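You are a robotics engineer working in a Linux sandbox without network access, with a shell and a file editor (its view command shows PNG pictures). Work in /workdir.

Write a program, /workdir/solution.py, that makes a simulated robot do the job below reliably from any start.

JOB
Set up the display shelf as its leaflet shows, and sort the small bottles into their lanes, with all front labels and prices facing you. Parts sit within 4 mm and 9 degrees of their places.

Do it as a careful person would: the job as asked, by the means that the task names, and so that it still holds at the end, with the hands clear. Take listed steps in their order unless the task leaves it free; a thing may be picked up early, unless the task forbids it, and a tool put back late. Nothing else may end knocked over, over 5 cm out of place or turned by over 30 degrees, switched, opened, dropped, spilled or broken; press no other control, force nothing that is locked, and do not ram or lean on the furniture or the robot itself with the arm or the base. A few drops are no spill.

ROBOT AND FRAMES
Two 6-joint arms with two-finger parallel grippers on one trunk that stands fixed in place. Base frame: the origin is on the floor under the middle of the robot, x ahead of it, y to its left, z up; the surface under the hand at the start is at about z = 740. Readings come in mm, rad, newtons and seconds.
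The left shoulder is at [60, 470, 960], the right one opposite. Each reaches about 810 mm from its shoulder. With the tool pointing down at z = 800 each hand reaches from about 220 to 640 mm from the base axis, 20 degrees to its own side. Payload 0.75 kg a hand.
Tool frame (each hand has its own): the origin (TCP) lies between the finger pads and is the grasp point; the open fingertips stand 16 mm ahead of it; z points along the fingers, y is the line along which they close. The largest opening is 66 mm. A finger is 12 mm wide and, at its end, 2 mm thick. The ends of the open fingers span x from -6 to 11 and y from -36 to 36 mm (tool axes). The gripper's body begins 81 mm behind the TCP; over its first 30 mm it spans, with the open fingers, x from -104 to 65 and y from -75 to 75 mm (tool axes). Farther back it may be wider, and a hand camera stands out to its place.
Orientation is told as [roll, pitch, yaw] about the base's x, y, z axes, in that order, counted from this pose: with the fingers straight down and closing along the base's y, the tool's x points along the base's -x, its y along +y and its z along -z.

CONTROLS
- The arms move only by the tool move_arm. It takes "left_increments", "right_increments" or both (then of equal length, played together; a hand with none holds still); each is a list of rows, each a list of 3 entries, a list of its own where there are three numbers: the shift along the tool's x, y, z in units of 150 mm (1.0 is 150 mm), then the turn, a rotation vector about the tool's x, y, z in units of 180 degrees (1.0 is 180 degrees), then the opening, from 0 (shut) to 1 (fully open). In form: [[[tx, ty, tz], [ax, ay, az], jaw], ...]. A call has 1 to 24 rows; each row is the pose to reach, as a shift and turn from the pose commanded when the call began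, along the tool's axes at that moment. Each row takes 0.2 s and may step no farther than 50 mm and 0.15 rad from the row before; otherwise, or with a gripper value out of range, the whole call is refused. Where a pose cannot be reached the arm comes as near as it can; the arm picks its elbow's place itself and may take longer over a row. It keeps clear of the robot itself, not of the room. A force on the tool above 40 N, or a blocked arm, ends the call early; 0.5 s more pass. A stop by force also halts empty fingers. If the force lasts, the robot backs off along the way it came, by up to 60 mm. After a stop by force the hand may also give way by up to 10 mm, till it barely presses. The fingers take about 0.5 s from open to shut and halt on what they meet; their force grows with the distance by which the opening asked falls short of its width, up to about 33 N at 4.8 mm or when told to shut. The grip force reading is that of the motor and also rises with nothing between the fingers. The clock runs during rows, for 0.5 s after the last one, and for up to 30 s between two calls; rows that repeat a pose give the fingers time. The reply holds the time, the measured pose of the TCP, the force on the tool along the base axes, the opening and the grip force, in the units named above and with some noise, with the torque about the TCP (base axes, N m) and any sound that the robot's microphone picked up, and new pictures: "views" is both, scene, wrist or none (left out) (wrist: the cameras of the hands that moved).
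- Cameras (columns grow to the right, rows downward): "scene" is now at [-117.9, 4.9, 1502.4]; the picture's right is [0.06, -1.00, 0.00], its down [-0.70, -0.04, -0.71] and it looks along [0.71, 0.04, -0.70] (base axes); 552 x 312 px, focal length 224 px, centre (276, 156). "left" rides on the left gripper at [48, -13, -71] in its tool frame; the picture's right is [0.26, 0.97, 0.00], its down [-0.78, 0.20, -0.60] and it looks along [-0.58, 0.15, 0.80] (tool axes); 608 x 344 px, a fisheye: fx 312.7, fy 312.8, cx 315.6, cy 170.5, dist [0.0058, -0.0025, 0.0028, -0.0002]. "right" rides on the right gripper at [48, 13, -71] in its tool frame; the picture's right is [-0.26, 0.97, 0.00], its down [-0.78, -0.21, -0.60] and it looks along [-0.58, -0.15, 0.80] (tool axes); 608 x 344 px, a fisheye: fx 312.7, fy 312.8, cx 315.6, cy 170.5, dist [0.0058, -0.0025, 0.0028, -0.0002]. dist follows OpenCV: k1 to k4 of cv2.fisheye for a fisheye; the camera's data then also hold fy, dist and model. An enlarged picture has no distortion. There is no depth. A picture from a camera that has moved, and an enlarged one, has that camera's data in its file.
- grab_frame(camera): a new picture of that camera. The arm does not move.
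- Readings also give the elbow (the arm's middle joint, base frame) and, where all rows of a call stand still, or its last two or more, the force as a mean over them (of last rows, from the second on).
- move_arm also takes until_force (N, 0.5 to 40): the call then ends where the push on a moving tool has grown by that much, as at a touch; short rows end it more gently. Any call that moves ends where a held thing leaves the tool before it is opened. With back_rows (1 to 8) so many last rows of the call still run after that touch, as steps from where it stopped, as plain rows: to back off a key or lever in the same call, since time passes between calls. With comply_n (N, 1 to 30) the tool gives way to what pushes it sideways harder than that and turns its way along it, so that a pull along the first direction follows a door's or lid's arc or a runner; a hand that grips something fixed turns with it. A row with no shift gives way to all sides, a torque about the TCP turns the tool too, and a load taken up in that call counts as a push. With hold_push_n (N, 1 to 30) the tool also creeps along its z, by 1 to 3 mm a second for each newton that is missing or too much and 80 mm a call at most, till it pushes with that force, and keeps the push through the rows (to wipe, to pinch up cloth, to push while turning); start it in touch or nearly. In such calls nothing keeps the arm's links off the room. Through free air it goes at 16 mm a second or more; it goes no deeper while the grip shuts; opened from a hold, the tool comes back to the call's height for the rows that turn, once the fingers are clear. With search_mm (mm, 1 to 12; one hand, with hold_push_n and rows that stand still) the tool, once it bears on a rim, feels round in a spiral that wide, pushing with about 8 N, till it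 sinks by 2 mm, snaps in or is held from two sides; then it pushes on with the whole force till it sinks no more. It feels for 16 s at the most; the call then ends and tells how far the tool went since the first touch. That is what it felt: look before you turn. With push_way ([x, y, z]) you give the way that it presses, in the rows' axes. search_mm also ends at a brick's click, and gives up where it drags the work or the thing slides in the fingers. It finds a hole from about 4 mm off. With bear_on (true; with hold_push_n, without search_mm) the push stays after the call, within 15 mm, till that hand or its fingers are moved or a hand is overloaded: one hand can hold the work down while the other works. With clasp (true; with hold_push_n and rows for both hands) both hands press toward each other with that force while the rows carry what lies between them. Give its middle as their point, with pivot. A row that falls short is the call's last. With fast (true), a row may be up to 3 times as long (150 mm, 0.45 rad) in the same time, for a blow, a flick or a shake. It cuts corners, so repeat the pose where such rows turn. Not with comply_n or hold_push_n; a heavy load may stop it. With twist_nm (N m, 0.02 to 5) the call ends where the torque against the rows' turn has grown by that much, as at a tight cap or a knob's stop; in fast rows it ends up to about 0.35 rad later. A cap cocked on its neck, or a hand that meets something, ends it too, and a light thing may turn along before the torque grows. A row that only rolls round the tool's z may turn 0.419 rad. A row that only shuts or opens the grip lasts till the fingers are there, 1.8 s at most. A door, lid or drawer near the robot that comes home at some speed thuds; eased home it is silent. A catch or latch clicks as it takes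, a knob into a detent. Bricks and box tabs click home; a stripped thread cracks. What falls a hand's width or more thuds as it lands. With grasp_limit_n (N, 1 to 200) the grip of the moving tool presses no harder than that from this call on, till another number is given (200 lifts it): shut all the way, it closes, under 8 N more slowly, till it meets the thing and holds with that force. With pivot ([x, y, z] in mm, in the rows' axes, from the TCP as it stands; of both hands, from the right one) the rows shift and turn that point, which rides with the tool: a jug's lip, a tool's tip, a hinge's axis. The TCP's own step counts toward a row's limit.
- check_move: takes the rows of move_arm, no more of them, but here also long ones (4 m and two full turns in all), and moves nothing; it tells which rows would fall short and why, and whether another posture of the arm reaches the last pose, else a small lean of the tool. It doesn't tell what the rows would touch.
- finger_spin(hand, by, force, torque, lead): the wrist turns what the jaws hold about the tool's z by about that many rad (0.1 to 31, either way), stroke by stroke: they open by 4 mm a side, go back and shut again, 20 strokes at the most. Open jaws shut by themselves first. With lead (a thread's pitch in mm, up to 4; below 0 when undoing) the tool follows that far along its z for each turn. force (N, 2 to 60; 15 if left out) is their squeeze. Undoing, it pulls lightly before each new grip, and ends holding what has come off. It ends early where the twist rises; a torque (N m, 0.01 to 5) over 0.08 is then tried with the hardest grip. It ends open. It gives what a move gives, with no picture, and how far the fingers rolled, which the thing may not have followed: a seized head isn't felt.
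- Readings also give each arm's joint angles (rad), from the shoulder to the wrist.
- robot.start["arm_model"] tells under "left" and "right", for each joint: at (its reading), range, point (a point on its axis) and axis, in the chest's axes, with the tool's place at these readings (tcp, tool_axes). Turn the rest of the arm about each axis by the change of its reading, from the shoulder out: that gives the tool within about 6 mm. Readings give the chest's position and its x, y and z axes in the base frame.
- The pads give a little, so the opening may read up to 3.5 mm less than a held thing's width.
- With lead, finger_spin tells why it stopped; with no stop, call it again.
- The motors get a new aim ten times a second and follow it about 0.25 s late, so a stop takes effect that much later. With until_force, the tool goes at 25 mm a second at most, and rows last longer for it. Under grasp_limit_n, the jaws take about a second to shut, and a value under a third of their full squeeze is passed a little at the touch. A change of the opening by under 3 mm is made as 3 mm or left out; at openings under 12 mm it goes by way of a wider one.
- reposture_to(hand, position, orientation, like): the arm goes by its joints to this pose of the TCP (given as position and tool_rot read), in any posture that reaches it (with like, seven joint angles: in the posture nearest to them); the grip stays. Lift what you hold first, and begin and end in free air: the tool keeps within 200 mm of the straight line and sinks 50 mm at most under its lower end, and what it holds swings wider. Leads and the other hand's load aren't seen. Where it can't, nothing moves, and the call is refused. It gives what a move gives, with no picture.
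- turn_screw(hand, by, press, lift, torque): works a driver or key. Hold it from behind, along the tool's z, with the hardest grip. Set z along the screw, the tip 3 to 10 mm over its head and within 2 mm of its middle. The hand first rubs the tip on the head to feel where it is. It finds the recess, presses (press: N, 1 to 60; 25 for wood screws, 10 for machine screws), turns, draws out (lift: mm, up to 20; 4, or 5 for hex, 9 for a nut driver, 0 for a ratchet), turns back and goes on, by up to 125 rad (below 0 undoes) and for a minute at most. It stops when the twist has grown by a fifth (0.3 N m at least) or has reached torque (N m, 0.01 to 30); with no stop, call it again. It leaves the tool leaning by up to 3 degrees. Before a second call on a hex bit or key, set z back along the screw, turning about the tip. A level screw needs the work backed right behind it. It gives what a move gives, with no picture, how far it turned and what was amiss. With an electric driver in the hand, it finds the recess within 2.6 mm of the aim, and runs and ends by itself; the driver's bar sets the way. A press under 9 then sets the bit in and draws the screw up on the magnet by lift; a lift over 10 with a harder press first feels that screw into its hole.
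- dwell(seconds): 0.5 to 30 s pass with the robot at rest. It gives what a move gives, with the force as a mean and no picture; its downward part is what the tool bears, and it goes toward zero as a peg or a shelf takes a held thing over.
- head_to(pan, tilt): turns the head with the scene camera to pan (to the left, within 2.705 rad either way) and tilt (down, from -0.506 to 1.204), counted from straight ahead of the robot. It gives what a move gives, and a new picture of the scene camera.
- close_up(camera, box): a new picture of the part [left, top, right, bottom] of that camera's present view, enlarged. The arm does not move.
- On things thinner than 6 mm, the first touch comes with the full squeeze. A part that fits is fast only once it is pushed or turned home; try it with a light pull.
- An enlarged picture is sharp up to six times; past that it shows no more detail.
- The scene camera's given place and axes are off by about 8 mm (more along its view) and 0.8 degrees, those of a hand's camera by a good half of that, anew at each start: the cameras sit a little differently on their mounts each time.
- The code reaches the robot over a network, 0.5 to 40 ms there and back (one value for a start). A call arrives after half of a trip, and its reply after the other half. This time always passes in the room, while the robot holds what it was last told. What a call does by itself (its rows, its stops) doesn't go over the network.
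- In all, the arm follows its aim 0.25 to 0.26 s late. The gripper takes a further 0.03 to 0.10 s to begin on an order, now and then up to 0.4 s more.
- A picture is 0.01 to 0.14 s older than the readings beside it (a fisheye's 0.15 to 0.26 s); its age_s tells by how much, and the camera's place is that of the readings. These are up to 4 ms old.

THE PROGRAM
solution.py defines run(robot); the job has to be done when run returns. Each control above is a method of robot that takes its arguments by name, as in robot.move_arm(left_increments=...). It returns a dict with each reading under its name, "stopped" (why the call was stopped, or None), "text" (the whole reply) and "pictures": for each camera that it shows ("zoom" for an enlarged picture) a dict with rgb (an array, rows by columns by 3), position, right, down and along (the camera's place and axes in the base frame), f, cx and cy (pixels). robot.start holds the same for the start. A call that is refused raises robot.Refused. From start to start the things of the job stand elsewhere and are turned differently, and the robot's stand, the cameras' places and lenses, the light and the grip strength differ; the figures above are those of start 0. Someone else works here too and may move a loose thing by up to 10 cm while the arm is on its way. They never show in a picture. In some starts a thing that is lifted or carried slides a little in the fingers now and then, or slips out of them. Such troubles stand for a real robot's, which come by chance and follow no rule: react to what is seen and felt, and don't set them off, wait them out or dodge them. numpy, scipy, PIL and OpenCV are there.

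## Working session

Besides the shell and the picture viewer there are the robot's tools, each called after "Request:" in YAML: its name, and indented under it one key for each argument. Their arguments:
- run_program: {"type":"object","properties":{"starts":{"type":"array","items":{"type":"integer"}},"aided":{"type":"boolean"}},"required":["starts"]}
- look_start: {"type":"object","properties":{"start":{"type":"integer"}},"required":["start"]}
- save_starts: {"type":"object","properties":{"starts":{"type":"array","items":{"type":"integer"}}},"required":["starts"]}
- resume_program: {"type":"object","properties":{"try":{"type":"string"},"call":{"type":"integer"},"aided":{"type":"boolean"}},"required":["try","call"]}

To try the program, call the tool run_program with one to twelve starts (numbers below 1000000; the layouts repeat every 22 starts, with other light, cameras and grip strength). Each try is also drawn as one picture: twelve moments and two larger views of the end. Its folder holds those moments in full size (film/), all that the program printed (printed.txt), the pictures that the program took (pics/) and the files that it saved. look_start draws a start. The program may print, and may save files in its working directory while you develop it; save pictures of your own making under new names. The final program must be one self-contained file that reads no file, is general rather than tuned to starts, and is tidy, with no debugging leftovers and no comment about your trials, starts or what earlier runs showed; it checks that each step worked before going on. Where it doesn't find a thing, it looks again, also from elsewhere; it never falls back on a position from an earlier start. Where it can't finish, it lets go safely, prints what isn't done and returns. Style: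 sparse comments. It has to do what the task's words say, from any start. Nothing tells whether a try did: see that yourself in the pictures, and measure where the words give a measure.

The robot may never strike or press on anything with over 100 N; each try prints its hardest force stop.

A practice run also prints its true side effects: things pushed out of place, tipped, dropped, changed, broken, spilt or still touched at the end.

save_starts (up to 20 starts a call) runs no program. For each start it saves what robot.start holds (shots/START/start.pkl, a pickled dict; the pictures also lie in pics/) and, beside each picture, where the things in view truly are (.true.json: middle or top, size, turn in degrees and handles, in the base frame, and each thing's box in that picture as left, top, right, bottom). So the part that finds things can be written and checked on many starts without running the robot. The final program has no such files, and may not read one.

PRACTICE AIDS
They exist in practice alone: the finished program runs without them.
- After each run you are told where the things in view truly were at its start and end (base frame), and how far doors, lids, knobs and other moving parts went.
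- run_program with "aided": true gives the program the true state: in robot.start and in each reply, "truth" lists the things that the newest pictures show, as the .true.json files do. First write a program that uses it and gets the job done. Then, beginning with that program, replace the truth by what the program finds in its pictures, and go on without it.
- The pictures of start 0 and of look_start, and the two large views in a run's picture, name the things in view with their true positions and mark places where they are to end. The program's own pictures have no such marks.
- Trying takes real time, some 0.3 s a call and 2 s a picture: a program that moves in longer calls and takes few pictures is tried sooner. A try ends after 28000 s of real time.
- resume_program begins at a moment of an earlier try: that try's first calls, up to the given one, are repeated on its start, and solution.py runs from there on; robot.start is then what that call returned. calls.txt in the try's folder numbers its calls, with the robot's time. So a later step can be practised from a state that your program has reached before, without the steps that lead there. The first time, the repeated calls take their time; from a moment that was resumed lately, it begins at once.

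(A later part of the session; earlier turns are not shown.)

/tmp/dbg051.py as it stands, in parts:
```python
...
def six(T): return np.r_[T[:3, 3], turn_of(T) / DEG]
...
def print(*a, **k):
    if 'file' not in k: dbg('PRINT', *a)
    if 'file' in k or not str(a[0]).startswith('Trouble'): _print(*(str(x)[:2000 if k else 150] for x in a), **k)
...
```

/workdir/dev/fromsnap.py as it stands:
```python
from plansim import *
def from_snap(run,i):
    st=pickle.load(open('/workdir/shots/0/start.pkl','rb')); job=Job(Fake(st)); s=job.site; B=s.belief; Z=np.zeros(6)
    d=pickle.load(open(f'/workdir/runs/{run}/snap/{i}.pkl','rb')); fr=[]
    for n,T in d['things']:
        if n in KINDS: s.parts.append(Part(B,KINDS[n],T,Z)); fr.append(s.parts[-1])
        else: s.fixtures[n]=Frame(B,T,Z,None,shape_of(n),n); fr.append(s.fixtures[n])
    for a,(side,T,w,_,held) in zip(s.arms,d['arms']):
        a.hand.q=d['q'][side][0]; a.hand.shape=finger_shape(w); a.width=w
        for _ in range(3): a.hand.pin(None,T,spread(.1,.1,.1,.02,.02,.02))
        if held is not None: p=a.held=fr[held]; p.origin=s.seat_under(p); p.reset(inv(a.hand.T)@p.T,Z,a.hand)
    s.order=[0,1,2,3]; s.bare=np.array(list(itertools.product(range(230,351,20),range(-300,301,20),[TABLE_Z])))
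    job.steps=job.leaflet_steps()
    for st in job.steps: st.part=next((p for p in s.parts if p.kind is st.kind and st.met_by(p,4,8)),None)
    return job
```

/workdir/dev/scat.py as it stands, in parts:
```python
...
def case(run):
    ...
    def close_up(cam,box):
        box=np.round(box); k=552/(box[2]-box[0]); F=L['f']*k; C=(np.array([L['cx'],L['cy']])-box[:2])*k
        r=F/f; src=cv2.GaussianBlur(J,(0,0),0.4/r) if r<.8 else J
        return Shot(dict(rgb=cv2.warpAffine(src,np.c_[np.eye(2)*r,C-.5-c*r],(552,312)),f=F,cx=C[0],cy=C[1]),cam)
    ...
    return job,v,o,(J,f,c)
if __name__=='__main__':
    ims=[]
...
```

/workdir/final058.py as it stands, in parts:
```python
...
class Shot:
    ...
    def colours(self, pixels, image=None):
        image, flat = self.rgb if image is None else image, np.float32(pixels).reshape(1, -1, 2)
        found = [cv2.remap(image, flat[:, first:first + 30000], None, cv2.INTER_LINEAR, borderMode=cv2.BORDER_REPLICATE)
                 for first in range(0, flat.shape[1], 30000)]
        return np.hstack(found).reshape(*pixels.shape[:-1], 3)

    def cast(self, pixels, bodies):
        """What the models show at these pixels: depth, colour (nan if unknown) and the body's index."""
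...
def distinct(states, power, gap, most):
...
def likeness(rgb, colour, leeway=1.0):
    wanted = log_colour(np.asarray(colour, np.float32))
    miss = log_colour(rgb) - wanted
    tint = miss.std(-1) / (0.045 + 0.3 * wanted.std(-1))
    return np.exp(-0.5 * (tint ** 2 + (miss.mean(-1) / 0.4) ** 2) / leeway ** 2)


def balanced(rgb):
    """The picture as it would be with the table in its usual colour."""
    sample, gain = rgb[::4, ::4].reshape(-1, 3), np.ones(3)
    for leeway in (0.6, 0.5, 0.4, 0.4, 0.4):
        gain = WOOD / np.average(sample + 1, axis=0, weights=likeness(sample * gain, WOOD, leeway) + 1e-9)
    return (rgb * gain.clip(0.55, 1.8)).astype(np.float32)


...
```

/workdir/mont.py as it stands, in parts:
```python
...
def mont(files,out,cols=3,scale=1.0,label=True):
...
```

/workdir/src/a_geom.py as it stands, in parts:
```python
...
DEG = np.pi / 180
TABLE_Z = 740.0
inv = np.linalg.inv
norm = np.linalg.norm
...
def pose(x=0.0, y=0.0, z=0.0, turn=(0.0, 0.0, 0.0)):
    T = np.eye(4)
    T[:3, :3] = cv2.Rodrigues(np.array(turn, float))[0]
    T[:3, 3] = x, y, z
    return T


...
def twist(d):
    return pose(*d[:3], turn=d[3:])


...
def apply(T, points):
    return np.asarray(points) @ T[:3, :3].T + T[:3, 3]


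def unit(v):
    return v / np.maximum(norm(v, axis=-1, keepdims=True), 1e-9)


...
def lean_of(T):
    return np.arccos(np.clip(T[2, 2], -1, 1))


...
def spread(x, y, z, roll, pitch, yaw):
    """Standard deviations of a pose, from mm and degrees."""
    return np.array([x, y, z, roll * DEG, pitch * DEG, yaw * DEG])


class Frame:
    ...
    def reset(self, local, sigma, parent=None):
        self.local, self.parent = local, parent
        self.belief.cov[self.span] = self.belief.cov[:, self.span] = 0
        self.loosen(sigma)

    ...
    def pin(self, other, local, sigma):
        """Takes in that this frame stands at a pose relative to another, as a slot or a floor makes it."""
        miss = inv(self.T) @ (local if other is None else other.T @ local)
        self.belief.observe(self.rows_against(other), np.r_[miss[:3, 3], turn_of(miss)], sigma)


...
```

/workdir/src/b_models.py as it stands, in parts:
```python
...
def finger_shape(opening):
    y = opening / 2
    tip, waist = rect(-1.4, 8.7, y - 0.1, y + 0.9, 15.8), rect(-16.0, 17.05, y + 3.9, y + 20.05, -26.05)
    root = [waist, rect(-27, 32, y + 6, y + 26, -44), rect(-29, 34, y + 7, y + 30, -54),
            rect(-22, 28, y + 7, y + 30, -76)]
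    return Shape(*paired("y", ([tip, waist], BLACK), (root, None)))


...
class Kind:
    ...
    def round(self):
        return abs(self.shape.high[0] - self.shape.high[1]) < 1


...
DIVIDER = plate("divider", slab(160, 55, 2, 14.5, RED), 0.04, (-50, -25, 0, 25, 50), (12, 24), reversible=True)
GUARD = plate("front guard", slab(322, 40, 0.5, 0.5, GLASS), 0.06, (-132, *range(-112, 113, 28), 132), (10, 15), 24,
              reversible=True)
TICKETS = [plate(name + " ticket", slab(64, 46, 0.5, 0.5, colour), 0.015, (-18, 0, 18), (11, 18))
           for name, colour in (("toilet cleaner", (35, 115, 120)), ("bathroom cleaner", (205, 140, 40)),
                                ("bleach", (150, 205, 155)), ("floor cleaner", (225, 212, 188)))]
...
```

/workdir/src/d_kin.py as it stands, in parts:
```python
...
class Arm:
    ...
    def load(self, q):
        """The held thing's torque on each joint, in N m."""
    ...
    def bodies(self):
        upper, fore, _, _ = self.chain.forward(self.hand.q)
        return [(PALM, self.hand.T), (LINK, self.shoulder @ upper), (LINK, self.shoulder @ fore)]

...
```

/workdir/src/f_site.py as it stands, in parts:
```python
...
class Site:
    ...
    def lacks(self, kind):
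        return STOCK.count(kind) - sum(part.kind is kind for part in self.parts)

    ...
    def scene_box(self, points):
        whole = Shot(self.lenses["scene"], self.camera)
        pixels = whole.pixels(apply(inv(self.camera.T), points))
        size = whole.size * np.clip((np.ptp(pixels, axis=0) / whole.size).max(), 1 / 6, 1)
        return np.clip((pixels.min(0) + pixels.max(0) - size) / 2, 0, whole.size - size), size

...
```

```bash
cd /workdir/dev; python3 - <<'EOF'
from scat import *
ims=[]
for n in (1,8,13,20):
    run=f'061_start{n}'
    o=pickle.load(open(f'/workdir/runs/{run}/scatter.pkl','rb'))
    print(run,[(t['name'][:14],t['centre'],t['yaw'],t.get('tilt')) for t in o['truth'] if 'bottle' not in t['name'] and ('tick' in t['name'] or 'div' in t['name'] or 'guard' in t['name'])])
    print([(a,six(T).round()[:3].tolist()) for a,T in o['lost']])
    for i in o['hands']:
        v,d=load(run,i); ims.append(v.rgb.clip(0,255).astype(np.uint8))
print(ims[0].shape, v.f)
mont(ims,'/workdir/m.png',2)
EOF
```

```text
061_start1 [('lane divider', [266.0, 259.0, 775.0], -91.0, 0), ('lane divider', [332.0, 225.0, 787.0], -107.0, 0), ('lane divider', [366.0, 208.0, 760.0], -91.0, 47), ('front guard', [644.0, 61.0, 768.0], -94.0, 0), ('toilet cleaner', [426.0, -139.0, 756.0], -125.0, 82), ('bathroom clean', [347.0, -62.0, 742.0], -88.0, 90), ('bleach ticket', [364.0, -274.0, 771.0], -104.0, 0), ('floor cleaner ', [383.0, -51.0, 779.0], -90.0, 0)]
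[('divider', [393.0, 171.0, 801.0]), ('divider', [371.0, 194.0, 810.0]), ('toilet cleaner ticket', [401.0, -75.0, 812.0]), ('bathroom cleaner ticket', [388.0, -5.0, 798.0]), ('bleach ticket', [372.0, -231.0, 792.0])]
061_start8 [('lane divider', [325.0, 264.0, 746.0], -123.0, 87), ('lane divider', [417.0, 287.0, 775.0], -87.0, 0), ('lane divider', [463.0, 341.0, 775.0], -87.0, 0), ('front guard', [633.0, 15.0, 768.0], -92.0, 0), ('toilet cleaner', [363.0, -205.0, 742.0], -87.0, 90), ('bathroom clean', [313.0, -73.0, 763.0], -91.0, 0), ('bleach ticket', [237.0, -273.0, 752.0], -87.0, 116), ('floor cleaner ', [345.0, -106.0, 742.0], -93.0, 90)]
[('divider', [299.0, 278.0, 856.0]), ('divider', [401.0, 238.0, 826.0]), ('toilet cleaner ticket', [342.0, -131.0, 817.0]), ('bathroom cleaner ticket', [337.0, -41.0, 798.0]), ('bleach ticket', [307.0, -202.0, 828.0]), ('floor cleaner ticket', [383.0, -100.0, 801.0])]
061_start13 [('lane divider', [344.0, 363.0, 775.0], -107.0, 0), ('lane divider', [228.0, 536.0, 1057.0], 1.0, 26), ('lane divider', [404.0, 344.0, 775.0], -107.0, 12), ('front guard', [639.0, 67.0, 768.0], -91.0, 0), ('toilet cleaner', [410.0, -131.0, 756.0], -90.0, 90), ('bathroom clean', [341.0, -100.0, 751.0], -24.0, 85), ('bleach ticket', [300.0, -290.0, 742.0], -103.0, 90), ('floor cleaner ', [409.0, -209.0, 762.0], -47.0, 90)]
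[('divider', [410.0, 346.0, 852.0]), ('divider', [431.0, 226.0, 813.0]), ('toilet cleaner ticket', [395.0, -68.0, 812.0]), ('bathroom cleaner ticket', [365.0, -130.0, 795.0]), ('bleach ticket', [363.0, -204.0, 792.0]), ('floor cleaner ticket', [396.0, -92.0, 809.0])]
061_start20 [('lane divider', [311.0, 385.0, 775.0], -103.0, 12), ('lane divider', [331.0, 381.0, 775.0], -103.0, 49), ('lane divider', [382.0, 368.0, 775.0], -103.0, 0), ('front guard', [625.0, 83.0, 768.0], -90.0, 0), ('toilet cleaner', [339.0, -274.0, 758.0], -118.0, 69), ('bathroom clean', [341.0, -70.0, 742.0], -99.0, 90), ('bleach ticket', [297.0, -277.0, 777.0], -115.0, 17), ('floor cleaner ', [391.0, -220.0, 771.0], -118.0, 12)]
[('divider', [396.0, 362.0, 944.0]), ('divider', [379.0, 344.0, 813.0]), ('toilet cleaner ticket', [359.0, -205.0, 821.0]), ('bathroom cleaner ticket', [370.0, -72.0, 790.0]), ('bleach ticket', [324.0, -226.0, 790.0])]
(608, 608, 3) 319.1
```

View /workdir/m.png

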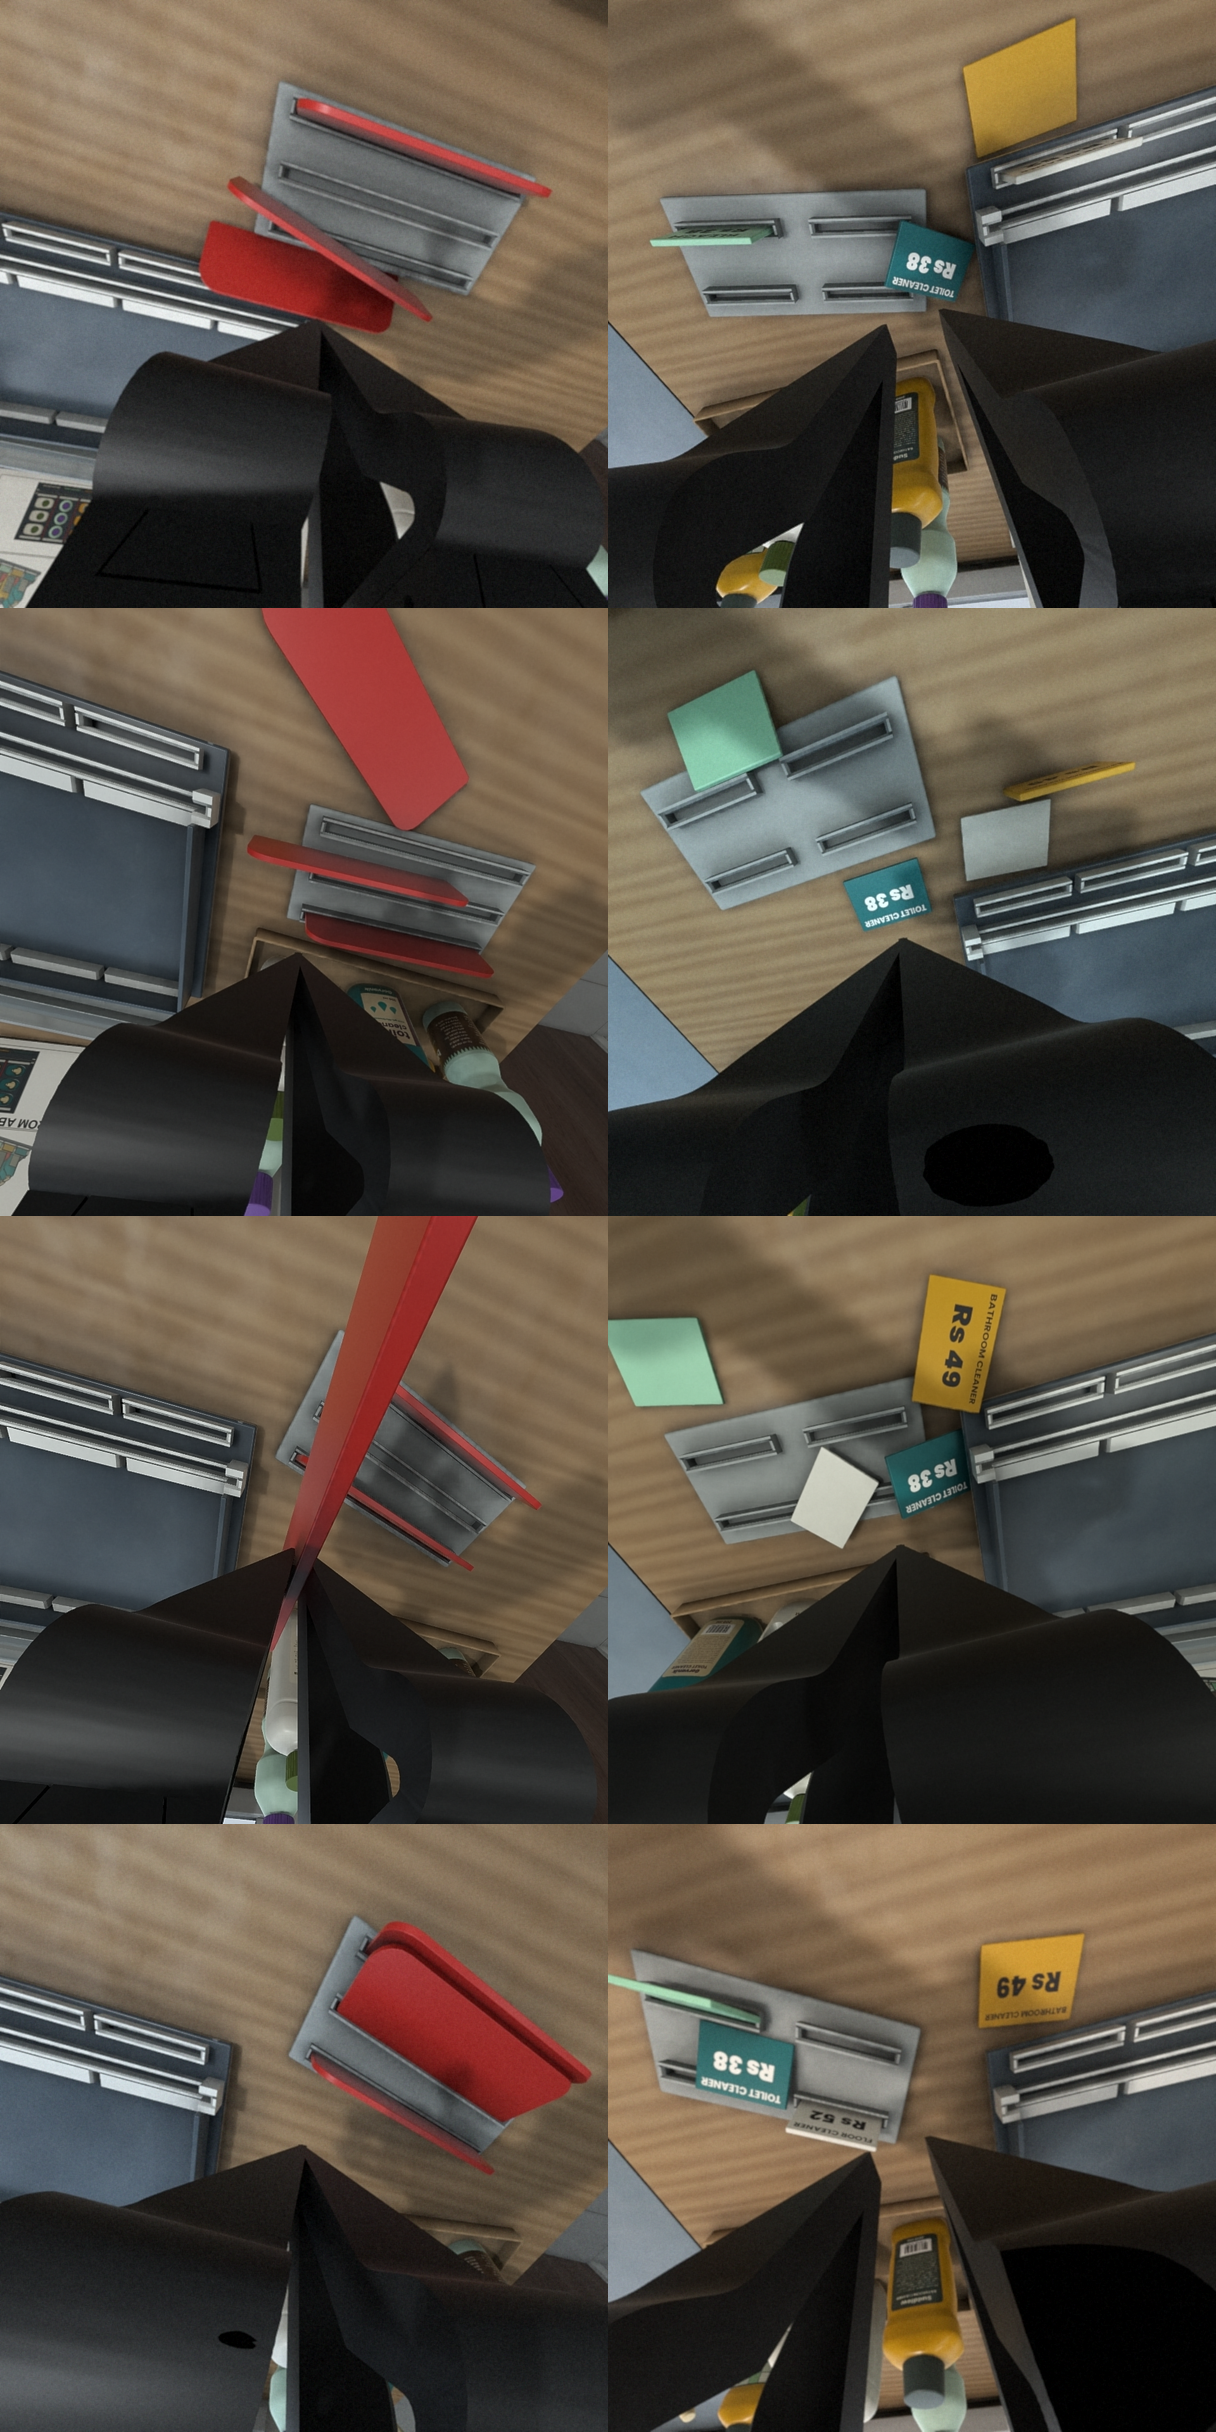

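```bash
cd /workdir; cmp solution.py final058.py && echo same; cat src/d_kin.py
```

```text
same


# ---------------------------------------------------------------- arms

UPPER_ARM, FOREARM, TOOL, ELBOW_CRANK, LEAST_BEND = 305.9, 300.0, 199.7, 0.1958, 0.28
FULL_OPENING = 66.0


def swung(heading, pitch):
    """A stack of rotations: about y by the pitch, then about z by the heading."""
    a, b, c, d = np.cos(heading), np.sin(heading), np.cos(pitch), np.sin(pitch)
    return np.array([[a * c, -b, a * d], [b * c, a, b * d], [-d, 0 * d, c]]).transpose(2, 0, 1)


class Chain:
    """One arm, from its shoulder: base turn, shoulder, elbow and a spherical wrist."""

    def __init__(self, model):
        self.sense = model["axis"][0][2]
        self.low, self.high = np.delete(model["range"], 2, axis=0).T + [[0.01], [-0.01]]
        self.low[2], self.low[4] = ELBOW_CRANK + LEAST_BEND, 0.15

    def forward(self, q):
        """The poses of the upper arm, the forearm and the tool, and each joint's screw."""
        upper = about("z", self.sense * q[0]) @ about("y", q[1] + ELBOW_CRANK)
        fore = upper @ pose(z=UPPER_ARM) @ about("y", q[2] - ELBOW_CRANK)
        wrist = fore @ pose(z=FOREARM) @ about("z", self.sense * q[3])
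        tool = wrist @ about("y", q[4]) @ about("z", self.sense * q[5]) @ pose(z=TOOL)
        points = np.array([T[:3, 3] for T in (upper, upper, fore, wrist, wrist, wrist)])
        axes = np.array([(0, 0, self.sense), upper[:3, 1], upper[:3, 1],
                         self.sense * fore[:3, 2], wrist[:3, 1], self.sense * tool[:3, 2]])
        return upper, fore, tool, np.c_[np.cross(points, axes), axes]

    def inverse(self, tools, least_bend=0.0):
        """Joint angles for a stack of poses, with the elbow up and the wrist bent down.

        Where the elbow would bend less than it may, the other joints make up for its stopping there.
        """
        x, y, z = (tools[:, :3, 3] - TOOL * tools[:, :3, 2]).T
        out, heading = np.hypot(x, y), np.arctan2(y, x)
        need = np.arccos(((out ** 2 + z ** 2 - UPPER_ARM ** 2 - FOREARM ** 2) / (2 * UPPER_ARM * FOREARM)).clip(-1, 1))
        bend = np.maximum(need, least_bend)
        upper = np.arctan2(out, z) - np.arctan2(FOREARM * np.sin(bend), UPPER_ARM + FOREARM * np.cos(bend))
        M = swung(heading, upper + bend).transpose(0, 2, 1) @ tools[:, :3, :3]
        return np.c_[self.sense * heading, upper - ELBOW_CRANK, need + ELBOW_CRANK,
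                     self.sense * np.arctan2(M[:, 1, 2], M[:, 0, 2]), np.arccos(np.clip(M[:, 2, 2], -1, 1)),
                     self.sense * np.arctan2(M[:, 2, 1], -M[:, 2, 0])]


class JointErrors(Frame):
    """What each joint's true angle has over its reading: a zero error, and a give under the load."""

    def nudge(self, step):
        self.local = self.local + step.reshape(2, 6)


class Hand(Frame):
    """A gripper's true pose: the read joints, their errors, and a small rest that changes as it moves."""
    REST = spread(0.5, 0.5, 0.5, 0.14, 0.14, 0.14)

    def __init__(self, belief, chain, shoulder):
        self.chain, self.q, self.load, self.signs = chain, np.zeros(6), np.zeros(6), np.ones(6)
        self.base = Frame(belief, shoulder, spread(5, 5, 3, 0.3, 0.3, 0.1))
        self.errors = JointErrors(belief, np.zeros((2, 6)), DEG * np.array([0.7, 0.7, 0.7, 2.2, 2.2, 2.2] + 6 * [0.15]))
        super().__init__(belief, np.eye(4), self.REST)

    @property
    def offsets(self):
        return self.errors.local[0] * self.signs + self.errors.local[1] * self.load

    @property
    def T(self):
        return self.base.T @ self.chain.forward(self.q + self.offsets)[2] @ self.local

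    def jacobian(self):
        J = super().jacobian() + self.base.jacobian()
        screws = adjoint(self.base.T) @ self.chain.forward(self.q + self.offsets)[3].T
        J[:, self.errors.span] = np.c_[screws * self.signs, screws * self.load]
        return J

    def follow(self, q, load):
        kept = np.exp(-0.02 - 2 * np.abs(q - self.q).max())
        self.q, self.load, self.local = q, load, between(np.eye(4), self.local, [kept])[0]
        self.belief.cov[self.span] *= kept
        self.belief.cov[:, self.span] *= kept
        self.loosen(self.REST * np.sqrt(1 - kept ** 2))


def camera_pose(picture):
    axes = np.array([picture["right"], picture["down"], picture["along"]]).T
    return pose(*picture["position"], turn=Rotation.from_matrix(axes).as_rotvec())


class Arm:
    """Moves a hand's true pose along straight lines, making up for the soft joints' sag and friction."""
    # For each joint, the command less the reading: a bias, by the way it last turned, and for a N m of load.
    LAG = np.array([[0, -14, -5, 0, -1, 0], [3, 12, 8, 3, 4, 3], [-7, -7, -7, -30, -55, -55]]).T / 1000
    LAG_SPREAD = np.array([6 * [5], 6 * [3], [4, 4, 4, 20, 35, 35]]).T / 1000
    JOINT_STEPS = np.array([0.1, 0.08, 0.08, 0.14, 0.14, 0.14])

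    def __init__(self, robot, side, belief):
        start, model = robot.start, robot.start["arm_model"][side]
        self.robot, self.side, self.chain = robot, side, Chain(model)
        self.shoulder = pose(*np.add(model["point"][1], np.round(start["chest position"])))
        self.hand = Hand(belief, self.chain, self.shoulder)
        self.held, self.picks, self.width, self.opening = None, [], np.inf, FULL_OPENING
        self.read(start)
        self.command = self.reading
        self.camera = Frame(belief, inv(self.reading) @ camera_pose(start["pictures"][side]),
                            spread(3, 3, 6, 0.35, 0.35, 0.35), self.hand, name=side)
        self.rest = pose(250, np.sign(self.shoulder[1, 3]) * 540, 1080) @ DOWN
        self.lag, self.lag_cov = self.LAG.copy(), np.array([np.diag(sigma ** 2) for sigma in self.LAG_SPREAD])
        self.way = np.zeros(6)

    def read(self, reply):
        turn = Rotation.from_euler("xyz", reply[self.side + "_tool_rot"]).as_rotvec()
        self.reading = pose(*reply[self.side + "_position"], turn=turn) @ DOWN
        if abs(reply[self.side + "_grip_width"] - self.width) > 0.05:
            self.width = reply[self.side + "_grip_width"]
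            self.hand.shape = finger_shape(self.width)
        q = self.chain.inverse((inv(self.shoulder) @ self.reading)[None])[0]
        self.hand.follow(q, self.load(q))
        self.hand.signs[4] = np.copysign(1, reply[self.side + "_joint angles"][5])

    def load(self, q):
        """The held thing's torque on each joint, in N m."""
        if self.held is None:
            return np.zeros(6)
        _, _, tool, screws = self.chain.forward(q)
        weight = np.array([0, 0, -0.00981 * self.held.kind.mass])
        middle = apply(tool @ self.held.local, (0, 0, 0.42 * self.held.shape.high[2]))
        return screws @ np.r_[weight, np.cross(middle, weight)]

    def bodies(self):
        upper, fore, _, _ = self.chain.forward(self.hand.q)
        return [(PALM, self.hand.T), (LINK, self.shoulder @ upper), (LINK, self.shoulder @ fore)]

    def solve(self, poses):
        """The joint readings for these true poses, and the least room that they leave to a joint's limit."""
        tools, offsets = inv(self.hand.base.T) @ poses @ inv(self.hand.local), self.hand.offsets
        q = self.chain.inverse(tools, LEAST_BEND + offsets[2]) - offsets
        return q, (np.minimum(q - self.chain.low, self.chain.high - q) * (1, 1, 0.4, 1, 1, 1)).min(1)

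    def call(self, name, **arguments):
        try:
            reply = getattr(self.robot, name)(**arguments)
        except self.robot.Refused as refusal:
            raise Trouble(f"the {self.side} arm refused a move: {refusal}") from None
        self.read(reply)
        if reply["stopped"] or "out of reach" in reply["text"]:
            self.command = self.holding(self.hand.q)
            if name == "move_arm":
                self.anchor()
            raise Trouble(f"the {self.side} arm stopped: {reply['stopped'] or 'out of reach'}")

    def send(self, commands, **options):
        rows, last = [], self.command
        for command in commands:
            distance, angle = apart(last, command)
            count = int(max(distance / 48, angle / 0.145)) + 1
            rows, last = rows + list(between(last, command, np.arange(1, count + 1) / count)), command
        for first in range(0, len(rows), 24):
            steps = inv(self.command) @ rows[first:first + 24]
            increments = [[(step[:3, 3] / 150).tolist(), (turn_of(step) / np.pi).tolist(), self.opening / FULL_OPENING]
                          for step in steps]
            self.call("move_arm", **{self.side + "_increments": increments}, **options)
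            self.command = rows[first:first + 24][-1]

    def go(self, goal, pace=1.0, free=True):
        """One eased straight move, slow where a joint has to turn much. In free air it teaches the joints' lag."""
        start, before, shares = self.hand.T, self.hand.q, np.linspace(0, 1, 31)
        distance, angle = apart(start, goal)
        turns = np.abs(np.diff(self.solve(between(start, goal, shares))[0], axis=0)) / self.JOINT_STEPS
        least = max(distance / 38, angle / 0.125, 0.001) / pace / len(turns)
        spans = np.cumsum(np.r_[0, np.maximum(turns.max(1).clip(0, 3), least)])
        span = spans[-1]
        if span > 19 and distance + 130 * angle > 30:
            self.go(between(start, goal, [0.5])[0], pace, free)
            return self.go(goal, pace, free)
        count = int(np.ceil(span + 3 if span > 3 else 2 * np.sqrt(3 * span))) + 1
        speeds = np.minimum(np.minimum(np.arange(count) + 0.7, np.arange(count)[::-1] + 0.1), 3)
        path, room = self.solve(between(start, goal, np.interp(np.cumsum(speeds) / speeds.sum(), spans / span, shares)))
        if room[-1] < -0.046:
            raise Trouble(f"the {self.side} arm cannot reach its aim")
        commands = []
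        for q, step in zip(path, np.diff(path, axis=0, prepend=[before])):
            self.way = np.clip(self.way + step / 0.001, -1, 1)
            commands.append(self.holding(q))
        self.send(commands)
        if free and (self.hand.T - goal)[2, 3] > 15:
            raise Trouble(f"the {self.side} hand has landed on something")
        if free:
            self.learn(path[-1].clip(self.chain.low, self.chain.high) - self.hand.q, np.abs(path[-1] - before).max())

    def holding(self, q):
        """The command under which the joints come to rest at these readings."""
        aim = q + self.lag[:, 0] + self.lag[:, 1] * self.way + self.lag[:, 2] * self.load(q)
        return self.shoulder @ self.chain.forward(np.clip(aim, self.chain.low, self.chain.high))[2]

    def learn(self, miss, travel):
        self.lag_cov += np.diag([0.0012 ** 2 + 0.003 ** 2 * min(travel, 1), 0.0003 ** 2, 0.0003 ** 2])
        row = np.c_[np.ones(6), self.way, self.load(self.hand.q)]
        cross = np.einsum("jab,jb->ja", self.lag_cov, row)
        gain = cross / ((cross * row).sum(1, keepdims=True) + 0.003 ** 2)
        self.lag += gain * np.clip(miss, -0.02, 0.02)[:, None]
        self.lag = self.lag.clip(self.LAG - 3 * self.LAG_SPREAD, self.LAG + 3 * self.LAG_SPREAD)
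        self.lag_cov -= gain[:, :, None] * cross[:, None]

    def grip(self, opening, force=200):
        self.opening = float(opening)
        self.send([self.command], grasp_limit_n=force)

    def squeeze(self, width, force=200):
        """Grips and tells whether a thing that wide is there. The fingers do not snap shut if it slips out."""
        self.grip(max(width - 6, 0), force)
        return self.opening + 0.8 < self.width < width + 5

    def anchor(self):
        """Commands the present pose outright, so that the increments count from a known pose again."""
        aim = self.holding(self.hand.q)
        self.call("reposture_to", hand=self.side, position=aim[:3, 3].tolist(),
                  orientation=Rotation.from_matrix((aim @ DOWN)[:3, :3]).as_euler("xyz").tolist(),
                  like=np.insert(self.hand.q, 2, 0).tolist())
        self.command = aim
```

```bash
cd /workdir/dev; cat ed.py; cat lib.py | head -40; diff ../src058/f_site.py ../src/f_site.py | head -150
```

```text
import sys
def sub(f,*pairs):
    s=open('/workdir/'+f).read()
    for a,b in zip(pairs[::2],pairs[1::2]):
        assert s.count(a)==1,(f,s.count(a),a); s=s.replace(a,b)
    open('/workdir/'+f,'w').write(s)
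def cut(f,a,b,new):
    s=open('/workdir/'+f).read(); i=s.index(a); j=s.index(b,i+1) if b else len(s)
    open('/workdir/'+f,'w').write(s[:i]+new+s[j:])
import os; os.environ["OMP_NUM_THREADS"]="1"; os.environ["OPENBLAS_NUM_THREADS"]="1"
import sys, glob, pickle, types, time
sys.path.insert(0,'/workdir')
for _f in sorted(glob.glob('/workdir/src/[a-y]_*.py')): exec(compile(open(_f).read(),_f,'exec'))
from mont import mont
np.set_printoptions(suppress=True,precision=2,linewidth=170)
def reading(r,h):
    T=pose(*r[h+'_position']);T[:3,:3]=Rotation.from_euler('xyz',r[h+'_tool_rot']).as_matrix()@np.diag([-1.,1,-1]);return T
def campose(c):
    T=pose(*c['position']);T[:3,:3]=Rotation.from_matrix(np.array([c['right'],c['down'],c['along']]).T).as_matrix();return T
def six(T): return np.r_[T[:3,3],turn_of(T)/DEG]
def overlay(shot,things,bodies,s=1):
    shot.smooth=cv2.GaussianBlur(shot.rgb,(0,0),.7)
    im=cv2.resize(shot.rgb.astype(np.uint8),None,fx=s,fy=s,interpolation=cv2.INTER_CUBIC)
    o=Outline(shot,[(t.shape,t.T) for t in things],bodies,most=2000)
    if len(o.pixels):
        off,w=o.measure(o.pixels,3)
        for p,a,b in zip((o.pixels+.5)*s-.5,off,w):
            cv2.circle(im,(int(round(p[0])),int(round(p[1]))),1,(0,255,0) if b>.3 and abs(a)<1 else (255,255,0) if b>.3 else (255,0,255),-1)
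    return im
27a28,31
>     def held(self):
>         return isinstance(self.parent, Hand)
> 
>     @property
29c33
<         return not (self.kind.flat or isinstance(self.parent, Hand)) and lean_of(self.T) > 16 * DEG
---
>         return not self.held and lean_of(self.T) > (25 if self.kind.flat else 16) * DEG
35a40,43
> def half_turn(shape, axis):
>     return pose(z=shape.high[2] / 2) @ about(axis, np.pi) @ pose(z=-shape.high[2] / 2)
> 
> 
69a78,81
>     def forget(self, part):
>         if not part.held:
>             self.parts.remove(part)
> 
182c194
<         part.spin(turn)
---
>         part.move(about("z", turn))
185,186c197,198
<     def read_price(self, shot, ticket):
<         """Turns a ticket's estimate round unless its printed side is where the picture has it."""
---
>     def read_price(self, shot, ticket, axis):
>         """Turns a ticket's estimate round an axis unless its printed side is where the picture has it."""
190c202
<             ticket.spin(np.pi)
---
>             ticket.move(half_turn(ticket.shape, axis))
198c210
<         places = self.fallen_places(view) if upset else []
---
>         places = self.fallen_places(view, BOTTLES) if upset else []
207a220,223
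>         if upset:
>             places = self.fallen_places(view, [DIVIDER, GUARD, *TICKETS])
>             self.find_fallen(view, places, 0.8)
>             self.find_fallen(view, places, 0.68)
279c295
<                     self.read_price(shot, part)
---
>                     self.read_price(shot, part, "z")
304,305c320,321
<     def fallen_places(self, view):
<         """The places that look most like a missing bottle that lies or leans."""
---
>     def fallen_places(self, view, kinds):
>         """The places that look most like a missing part that lies or leans. A plate's left end stays on the left."""
307c323
<         for kind in filter(self.lacks, BOTTLES):
---
>         for kind in filter(self.lacks, kinds):
310,311c326,327
<             rests = [turn @ T for T in leans
<                      for turn in turns_on(TABLE_Z - apply(T, shape.skin)[:, 2].min(), range(0, 360, 12))]
---
>             turns = np.arange(-90, 90, 450 / shape.high[1]) if kind.flat else range(0, 360, 12)
>             rests = [turn @ T for T in leans for turn in turns_on(TABLE_Z - apply(T, shape.skin)[:, 2].min(), turns)]
318c334,339
<             if self.lacks(kind) and not inside_any(self.parts, kind.shape, T):
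---
>             if not self.lacks(kind) or inside_any(self.parts, kind.shape, T):
>                 continue
>             if kind.flat:
>                 poses = [T @ pose(z=step) @ turn for step in (0,) for turn in (np.eye(4), half_turn(kind.shape, "y"))]
>                 part = self.try_part(view, kind, poses, spread(10, 8, 8, 5, 14, 7), least)
>             else:
321,324c342,346
<                 if part and (lean_of(part.T) < 4 * DEG or self.mostly_hidden(view, part)):
<                     self.parts.remove(part)
<                 elif part:
<                     self.ground(part, view.camera.T[:3, 3])
---
>             if part and (lean_of(part.T) < 4 * DEG or self.mostly_hidden(view, part)):
>                 self.parts.remove(part)
>             elif part:
>                 part.crooked = kind.flat
>                 self.ground(part, view.camera.T[:3, 3])
365a388,389
>         elif kind in TICKETS:
>             self.read_price(shot, part, "y")
```

```bash
cd /workdir/dev; cat > stray.py <<'EOF'
from scat import *
def evidence(shot, bodies, colour):
    """For a coarse grid of pixels: how much more they look like a colour than like the known bodies, and their depth."""
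    pixels = 3 * np.indices(shot.size // 3).transpose(1, 2, 0)
    depth, known, _ = shot.cast(pixels.reshape(-1, 2), bodies)
    seen = shot.colours(pixels, balanced(shot.smooth)).reshape(-1, 3)
    odds = likeness(seen, 0.85 * np.array(colour)) - np.nan_to_num(likeness(seen, known), nan=0.5)
    return np.pad(np.c_[odds, depth].reshape(*pixels.shape), ((1, 1), (1, 1), (0, 0)))

def stray_poses(shots, maps, shape):
    rng, size = np.random.default_rng(3), shape.high - shape.low
    face = (np.mgrid[0:1, -0.45:0.46:0.1, -0.4:0.41:0.2].reshape(3, -1).T * size)
    eye, odds = shots[0].camera.T, maps[0][..., 0].clip(0) ** 2 + 1e-9
    pixels = 3 * (np.transpose(np.unravel_index(rng.choice(odds.size, 12000, p=odds.ravel() / odds.sum()), odds.shape)) - 1)
    rays = np.c_[(pixels - shots[0].centre) / shots[0].f, np.ones(len(pixels))] @ eye[:3, :3].T
    middles = eye[:3, 3] + rays * (TABLE_Z + rng.uniform(0, 55, (len(rays), 1)) - eye[2, 3]) / rays[:, 2:].clip(None, -0.1)
    turns = Rotation.from_euler("yz", rng.uniform(-1.6, 1.6, (len(rays), 2))).as_rotvec()
    states = np.c_[middles, turns]
    for reach in 8 * 0.85 ** np.arange(16):
        R = Rotation.from_rotvec(states[:, 3:]).as_matrix()
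        points, scores = face @ R.transpose(0, 2, 1) + states[:, None, :3], 0
        for shot, chart in zip(shots, maps):
            seen = apply(inv(shot.camera.T), points)
            u, v = (shot.pixels(seen) / 3 + 1.5).astype(int).clip(0, np.array(chart.shape[:2]) - 1).transpose(2, 0, 1)
            facing = np.abs((R[..., 0] * unit(states[:, :3] - shot.camera.T[:3, 3])).sum(1)) + 0.1
            scores = scores + facing * (chart[u, v, 0] * (seen[..., 2] < chart[u, v, 1] + 6)).mean(1)
        scale = np.r_[1, 1, 1, 3 / size[1], 3 / size[2], 3 / size[1]]
        best = distinct(states[np.argsort(-scores)[:600]], np.diag(scale ** -2), 2 * reach + 8, 20)
        parents = best[(len(best) * rng.random(2000) ** 2).astype(int)]
        states = np.vstack([best, parents + reach * scale * rng.normal(size=parents.shape)])
    return [twist(state) @ pose(z=-size[2] / 2) for state in best[:4]], np.sort(scores)[-1]

def setup(run, k):
    job, v, o, _ = case(run); s = job.site
    shot, d = load(run, o['hands'][k]); a = s.arms[k]
    for arm, (side, T, w, _, held) in zip(s.arms, d['arms']):
        arm.hand.q = d['q'][side][0]; arm.hand.shape = finger_shape(w); arm.width = w
        for _ in range(3): arm.hand.pin(None, T, spread(.1, .1, .1, .02, .02, .02))
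    a.camera.reset(inv(a.hand.T) @ d['cam'], spread(.4, .4, .4, .1, .1, .1), a.hand); shot.camera = a.camera
    sh = next(t for t in o['truth'] if 'guard' in t['name'] and 'stand' not in t['name'])
    g = next(p for p in s.parts if p.kind is GUARD)
    off = apply(g.T, (0, 0, 20)) - sh['centre']
    return job, shot, o, off
def err(kind, T, o, off):
    c = apply(T, (0, 0, kind.shape.high[2] / 2)) - off; w = kind.name.split()[0]
    ts = [t for t in o['truth'] if w in t['name'] and ('ticket' in t['name']) == ('ticket' in kind.name) and 'stand' not in t['name']]
    t = min(ts, key=lambda t: norm(c - t['centre']))
    return '%s tilt %.0f/%s' % ((c - t['centre']).round(), lean_of(T) / DEG, t.get('tilt'))
if __name__ == '__main__':
    ims = []
    for n in (1, 8, 13, 20):
        for k in (0, 1):
            job, shot, o, off = setup(f'061_start{n}', k); s = job.site
            at = shot.camera.T[:3, 3] * (1, 1, 0) + (30, 0, 760)
            corner, size = s.scene_box(at + np.array([(-130, -200, 0), (130, 200, 0), (130, -200, 0), (-130, 200, 0)]))
            shots = [shot, s.close_up(s.camera, np.r_[corner, corner + size])]
            for kind in ([DIVIDER], TICKETS)[k]:
                if not s.lacks(kind): continue
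                t = time.time(); maps = [evidence(x, s.bodies(x.camera), kind.shape.lofts[0][1]) for x in shots]; t1 = time.time()
                P, sc = stray_poses(shots, maps, kind.shape)
                print(n, kind.name, '%.2f' % sc, '%.1f %.1f' % (t1 - t, time.time() - t1), [err(kind, T, o, off) for T in P[:3]])
                ims.append(np.vstack([cv2.resize(((m[..., 0].T + 1) * 127).astype(np.uint8), (300, h))[..., None].repeat(3, 2) for m, h in zip(maps, (300, 170))]))
    mont(ims, '/workdir/m.png', 6)
EOF
python3 stray.py
```

```text
1 divider 1.69 0.1 0.3 ['[ 3. -6. -3.] tilt 121/47', '[ 3. -5. -5.] tilt 65/47', '[ 3.  0. -0.] tilt 120/47']
1 toilet cleaner ticket 0.61 0.2 0.3 ['[-3.  1. -5.] tilt 60/82', '[-3.  2. -3.] tilt 113/82', '[  7.  -3. -12.] tilt 100/82']
1 bathroom cleaner ticket 1.69 0.2 0.3 ['[-1. -2.  3.] tilt 76/90', '[-1. -2.  3.] tilt 104/90', '[-1. -2.  4.] tilt 100/90']
1 bleach ticket 0.27 0.2 0.3 ['[ 4. -3.  3.] tilt 4/0', '[ 5. -2. -6.] tilt 12/0']
8 divider 1.10 0.2 0.3 ['[ 2.  3. -3.] tilt 90/87', '[ 2.  3. -3.] tilt 90/87', '[-4. -2.  3.] tilt 94/87']
8 toilet cleaner ticket 0.89 0.2 0.3 ['[ 4. -1. -1.] tilt 79/90', '[ 3.  0. -1.] tilt 105/90', '[-0.  2.  5.] tilt 108/90']
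8 bathroom cleaner ticket 0.46 0.2 0.3 ['[ 2.  1. -5.] tilt 175/0', '[0. 0. 1.] tilt 5/0', '[ 5. -1. -9.] tilt 6/0']
8 bleach ticket 1.46 0.2 0.3 ['[ 3. -1. -3.] tilt 107/116', '[ 3. -1. -2.] tilt 71/116', '[ 3. -1. -1.] tilt 76/116']
8 floor cleaner ticket 1.03 0.1 0.3 ['[-1. -3.  2.] tilt 79/90', '[ 3. -1. -5.] tilt 74/90', '[-0. -2.  0.] tilt 111/90']
13 divider 0.47 0.2 0.3 ['[ -7. -68.  13.] tilt 61/0', '[ -7. -69.  18.] tilt 62/0', '[ -7. -67.   8.] tilt 59/0']
13 toilet cleaner ticket 0.86 0.2 0.3 ['[ 1. -2.  0.] tilt 77/90', '[-1. -0.  3.] tilt 103/90', '[ 2. -3. -1.] tilt 78/90']
13 bathroom cleaner ticket 1.06 0.2 0.4 ['[0. 1. 7.] tilt 96/85', '[1. 1. 7.] tilt 91/85', '[1. 1. 5.] tilt 81/85']
13 bleach ticket 1.37 0.3 0.3 ['[ 0. -1.  1.] tilt 98/90', '[-0. -1. -0.] tilt 81/90', '[-0. -1.  0.] tilt 80/90']
13 floor cleaner ticket 1.33 0.2 0.3 ['[ 1.  0. -3.] tilt 95/90', '[ 1. -0.  0.] tilt 88/90', '[ 2. -1. -1.] tilt 85/90']
20 divider 1.04 0.2 0.3 ['[-5.  0. -2.] tilt 104/49', '[-5.  0.  2.] tilt 71/49', '[  1.   8. -12.] tilt 101/49']
20 toilet cleaner ticket 0.22 0.2 0.3 ['[ -7.   1. -14.] tilt 64/69', '[ -7.   1. -15.] tilt 118/69', '[-26.  11. -17.] tilt 73/69']
20 bathroom cleaner ticket 1.57 0.2 0.3 ['[ 1.  1. -0.] tilt 77/90', '[1. 1. 0.] tilt 101/90', '[0. 1. 0.] tilt 80/90']
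20 bleach ticket 0.39 0.2 0.3 ['[ 43.   1. -20.] tilt 63/17', '[ 43.   5. -16.] tilt 116/17', '[22. 14. 11.] tilt 61/17']
```

View /workdir/m.png

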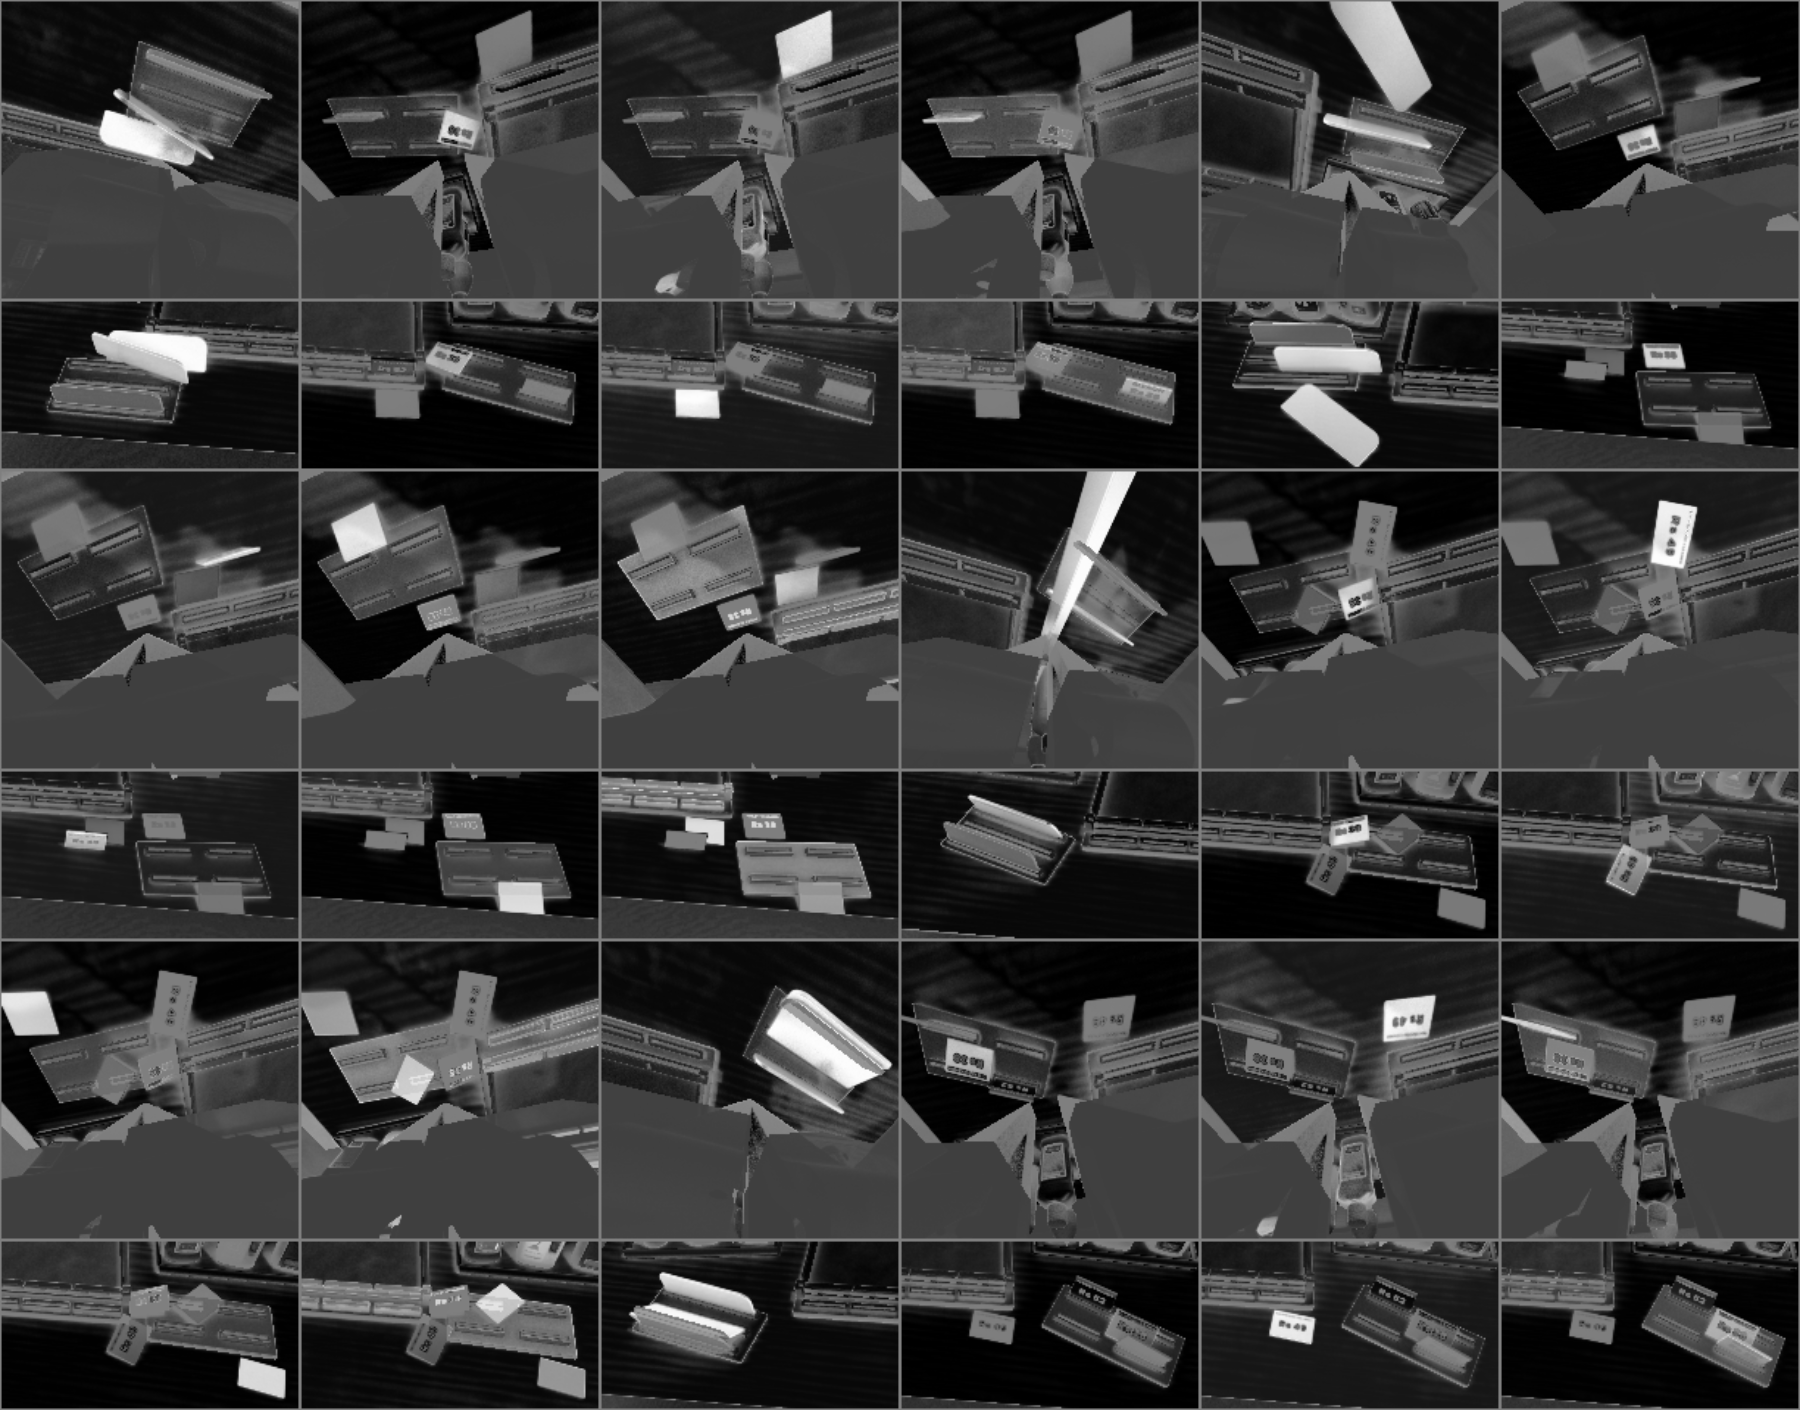

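```bash
cd /workdir; ls dev/stray.py
```

```text
dev/stray.py
```

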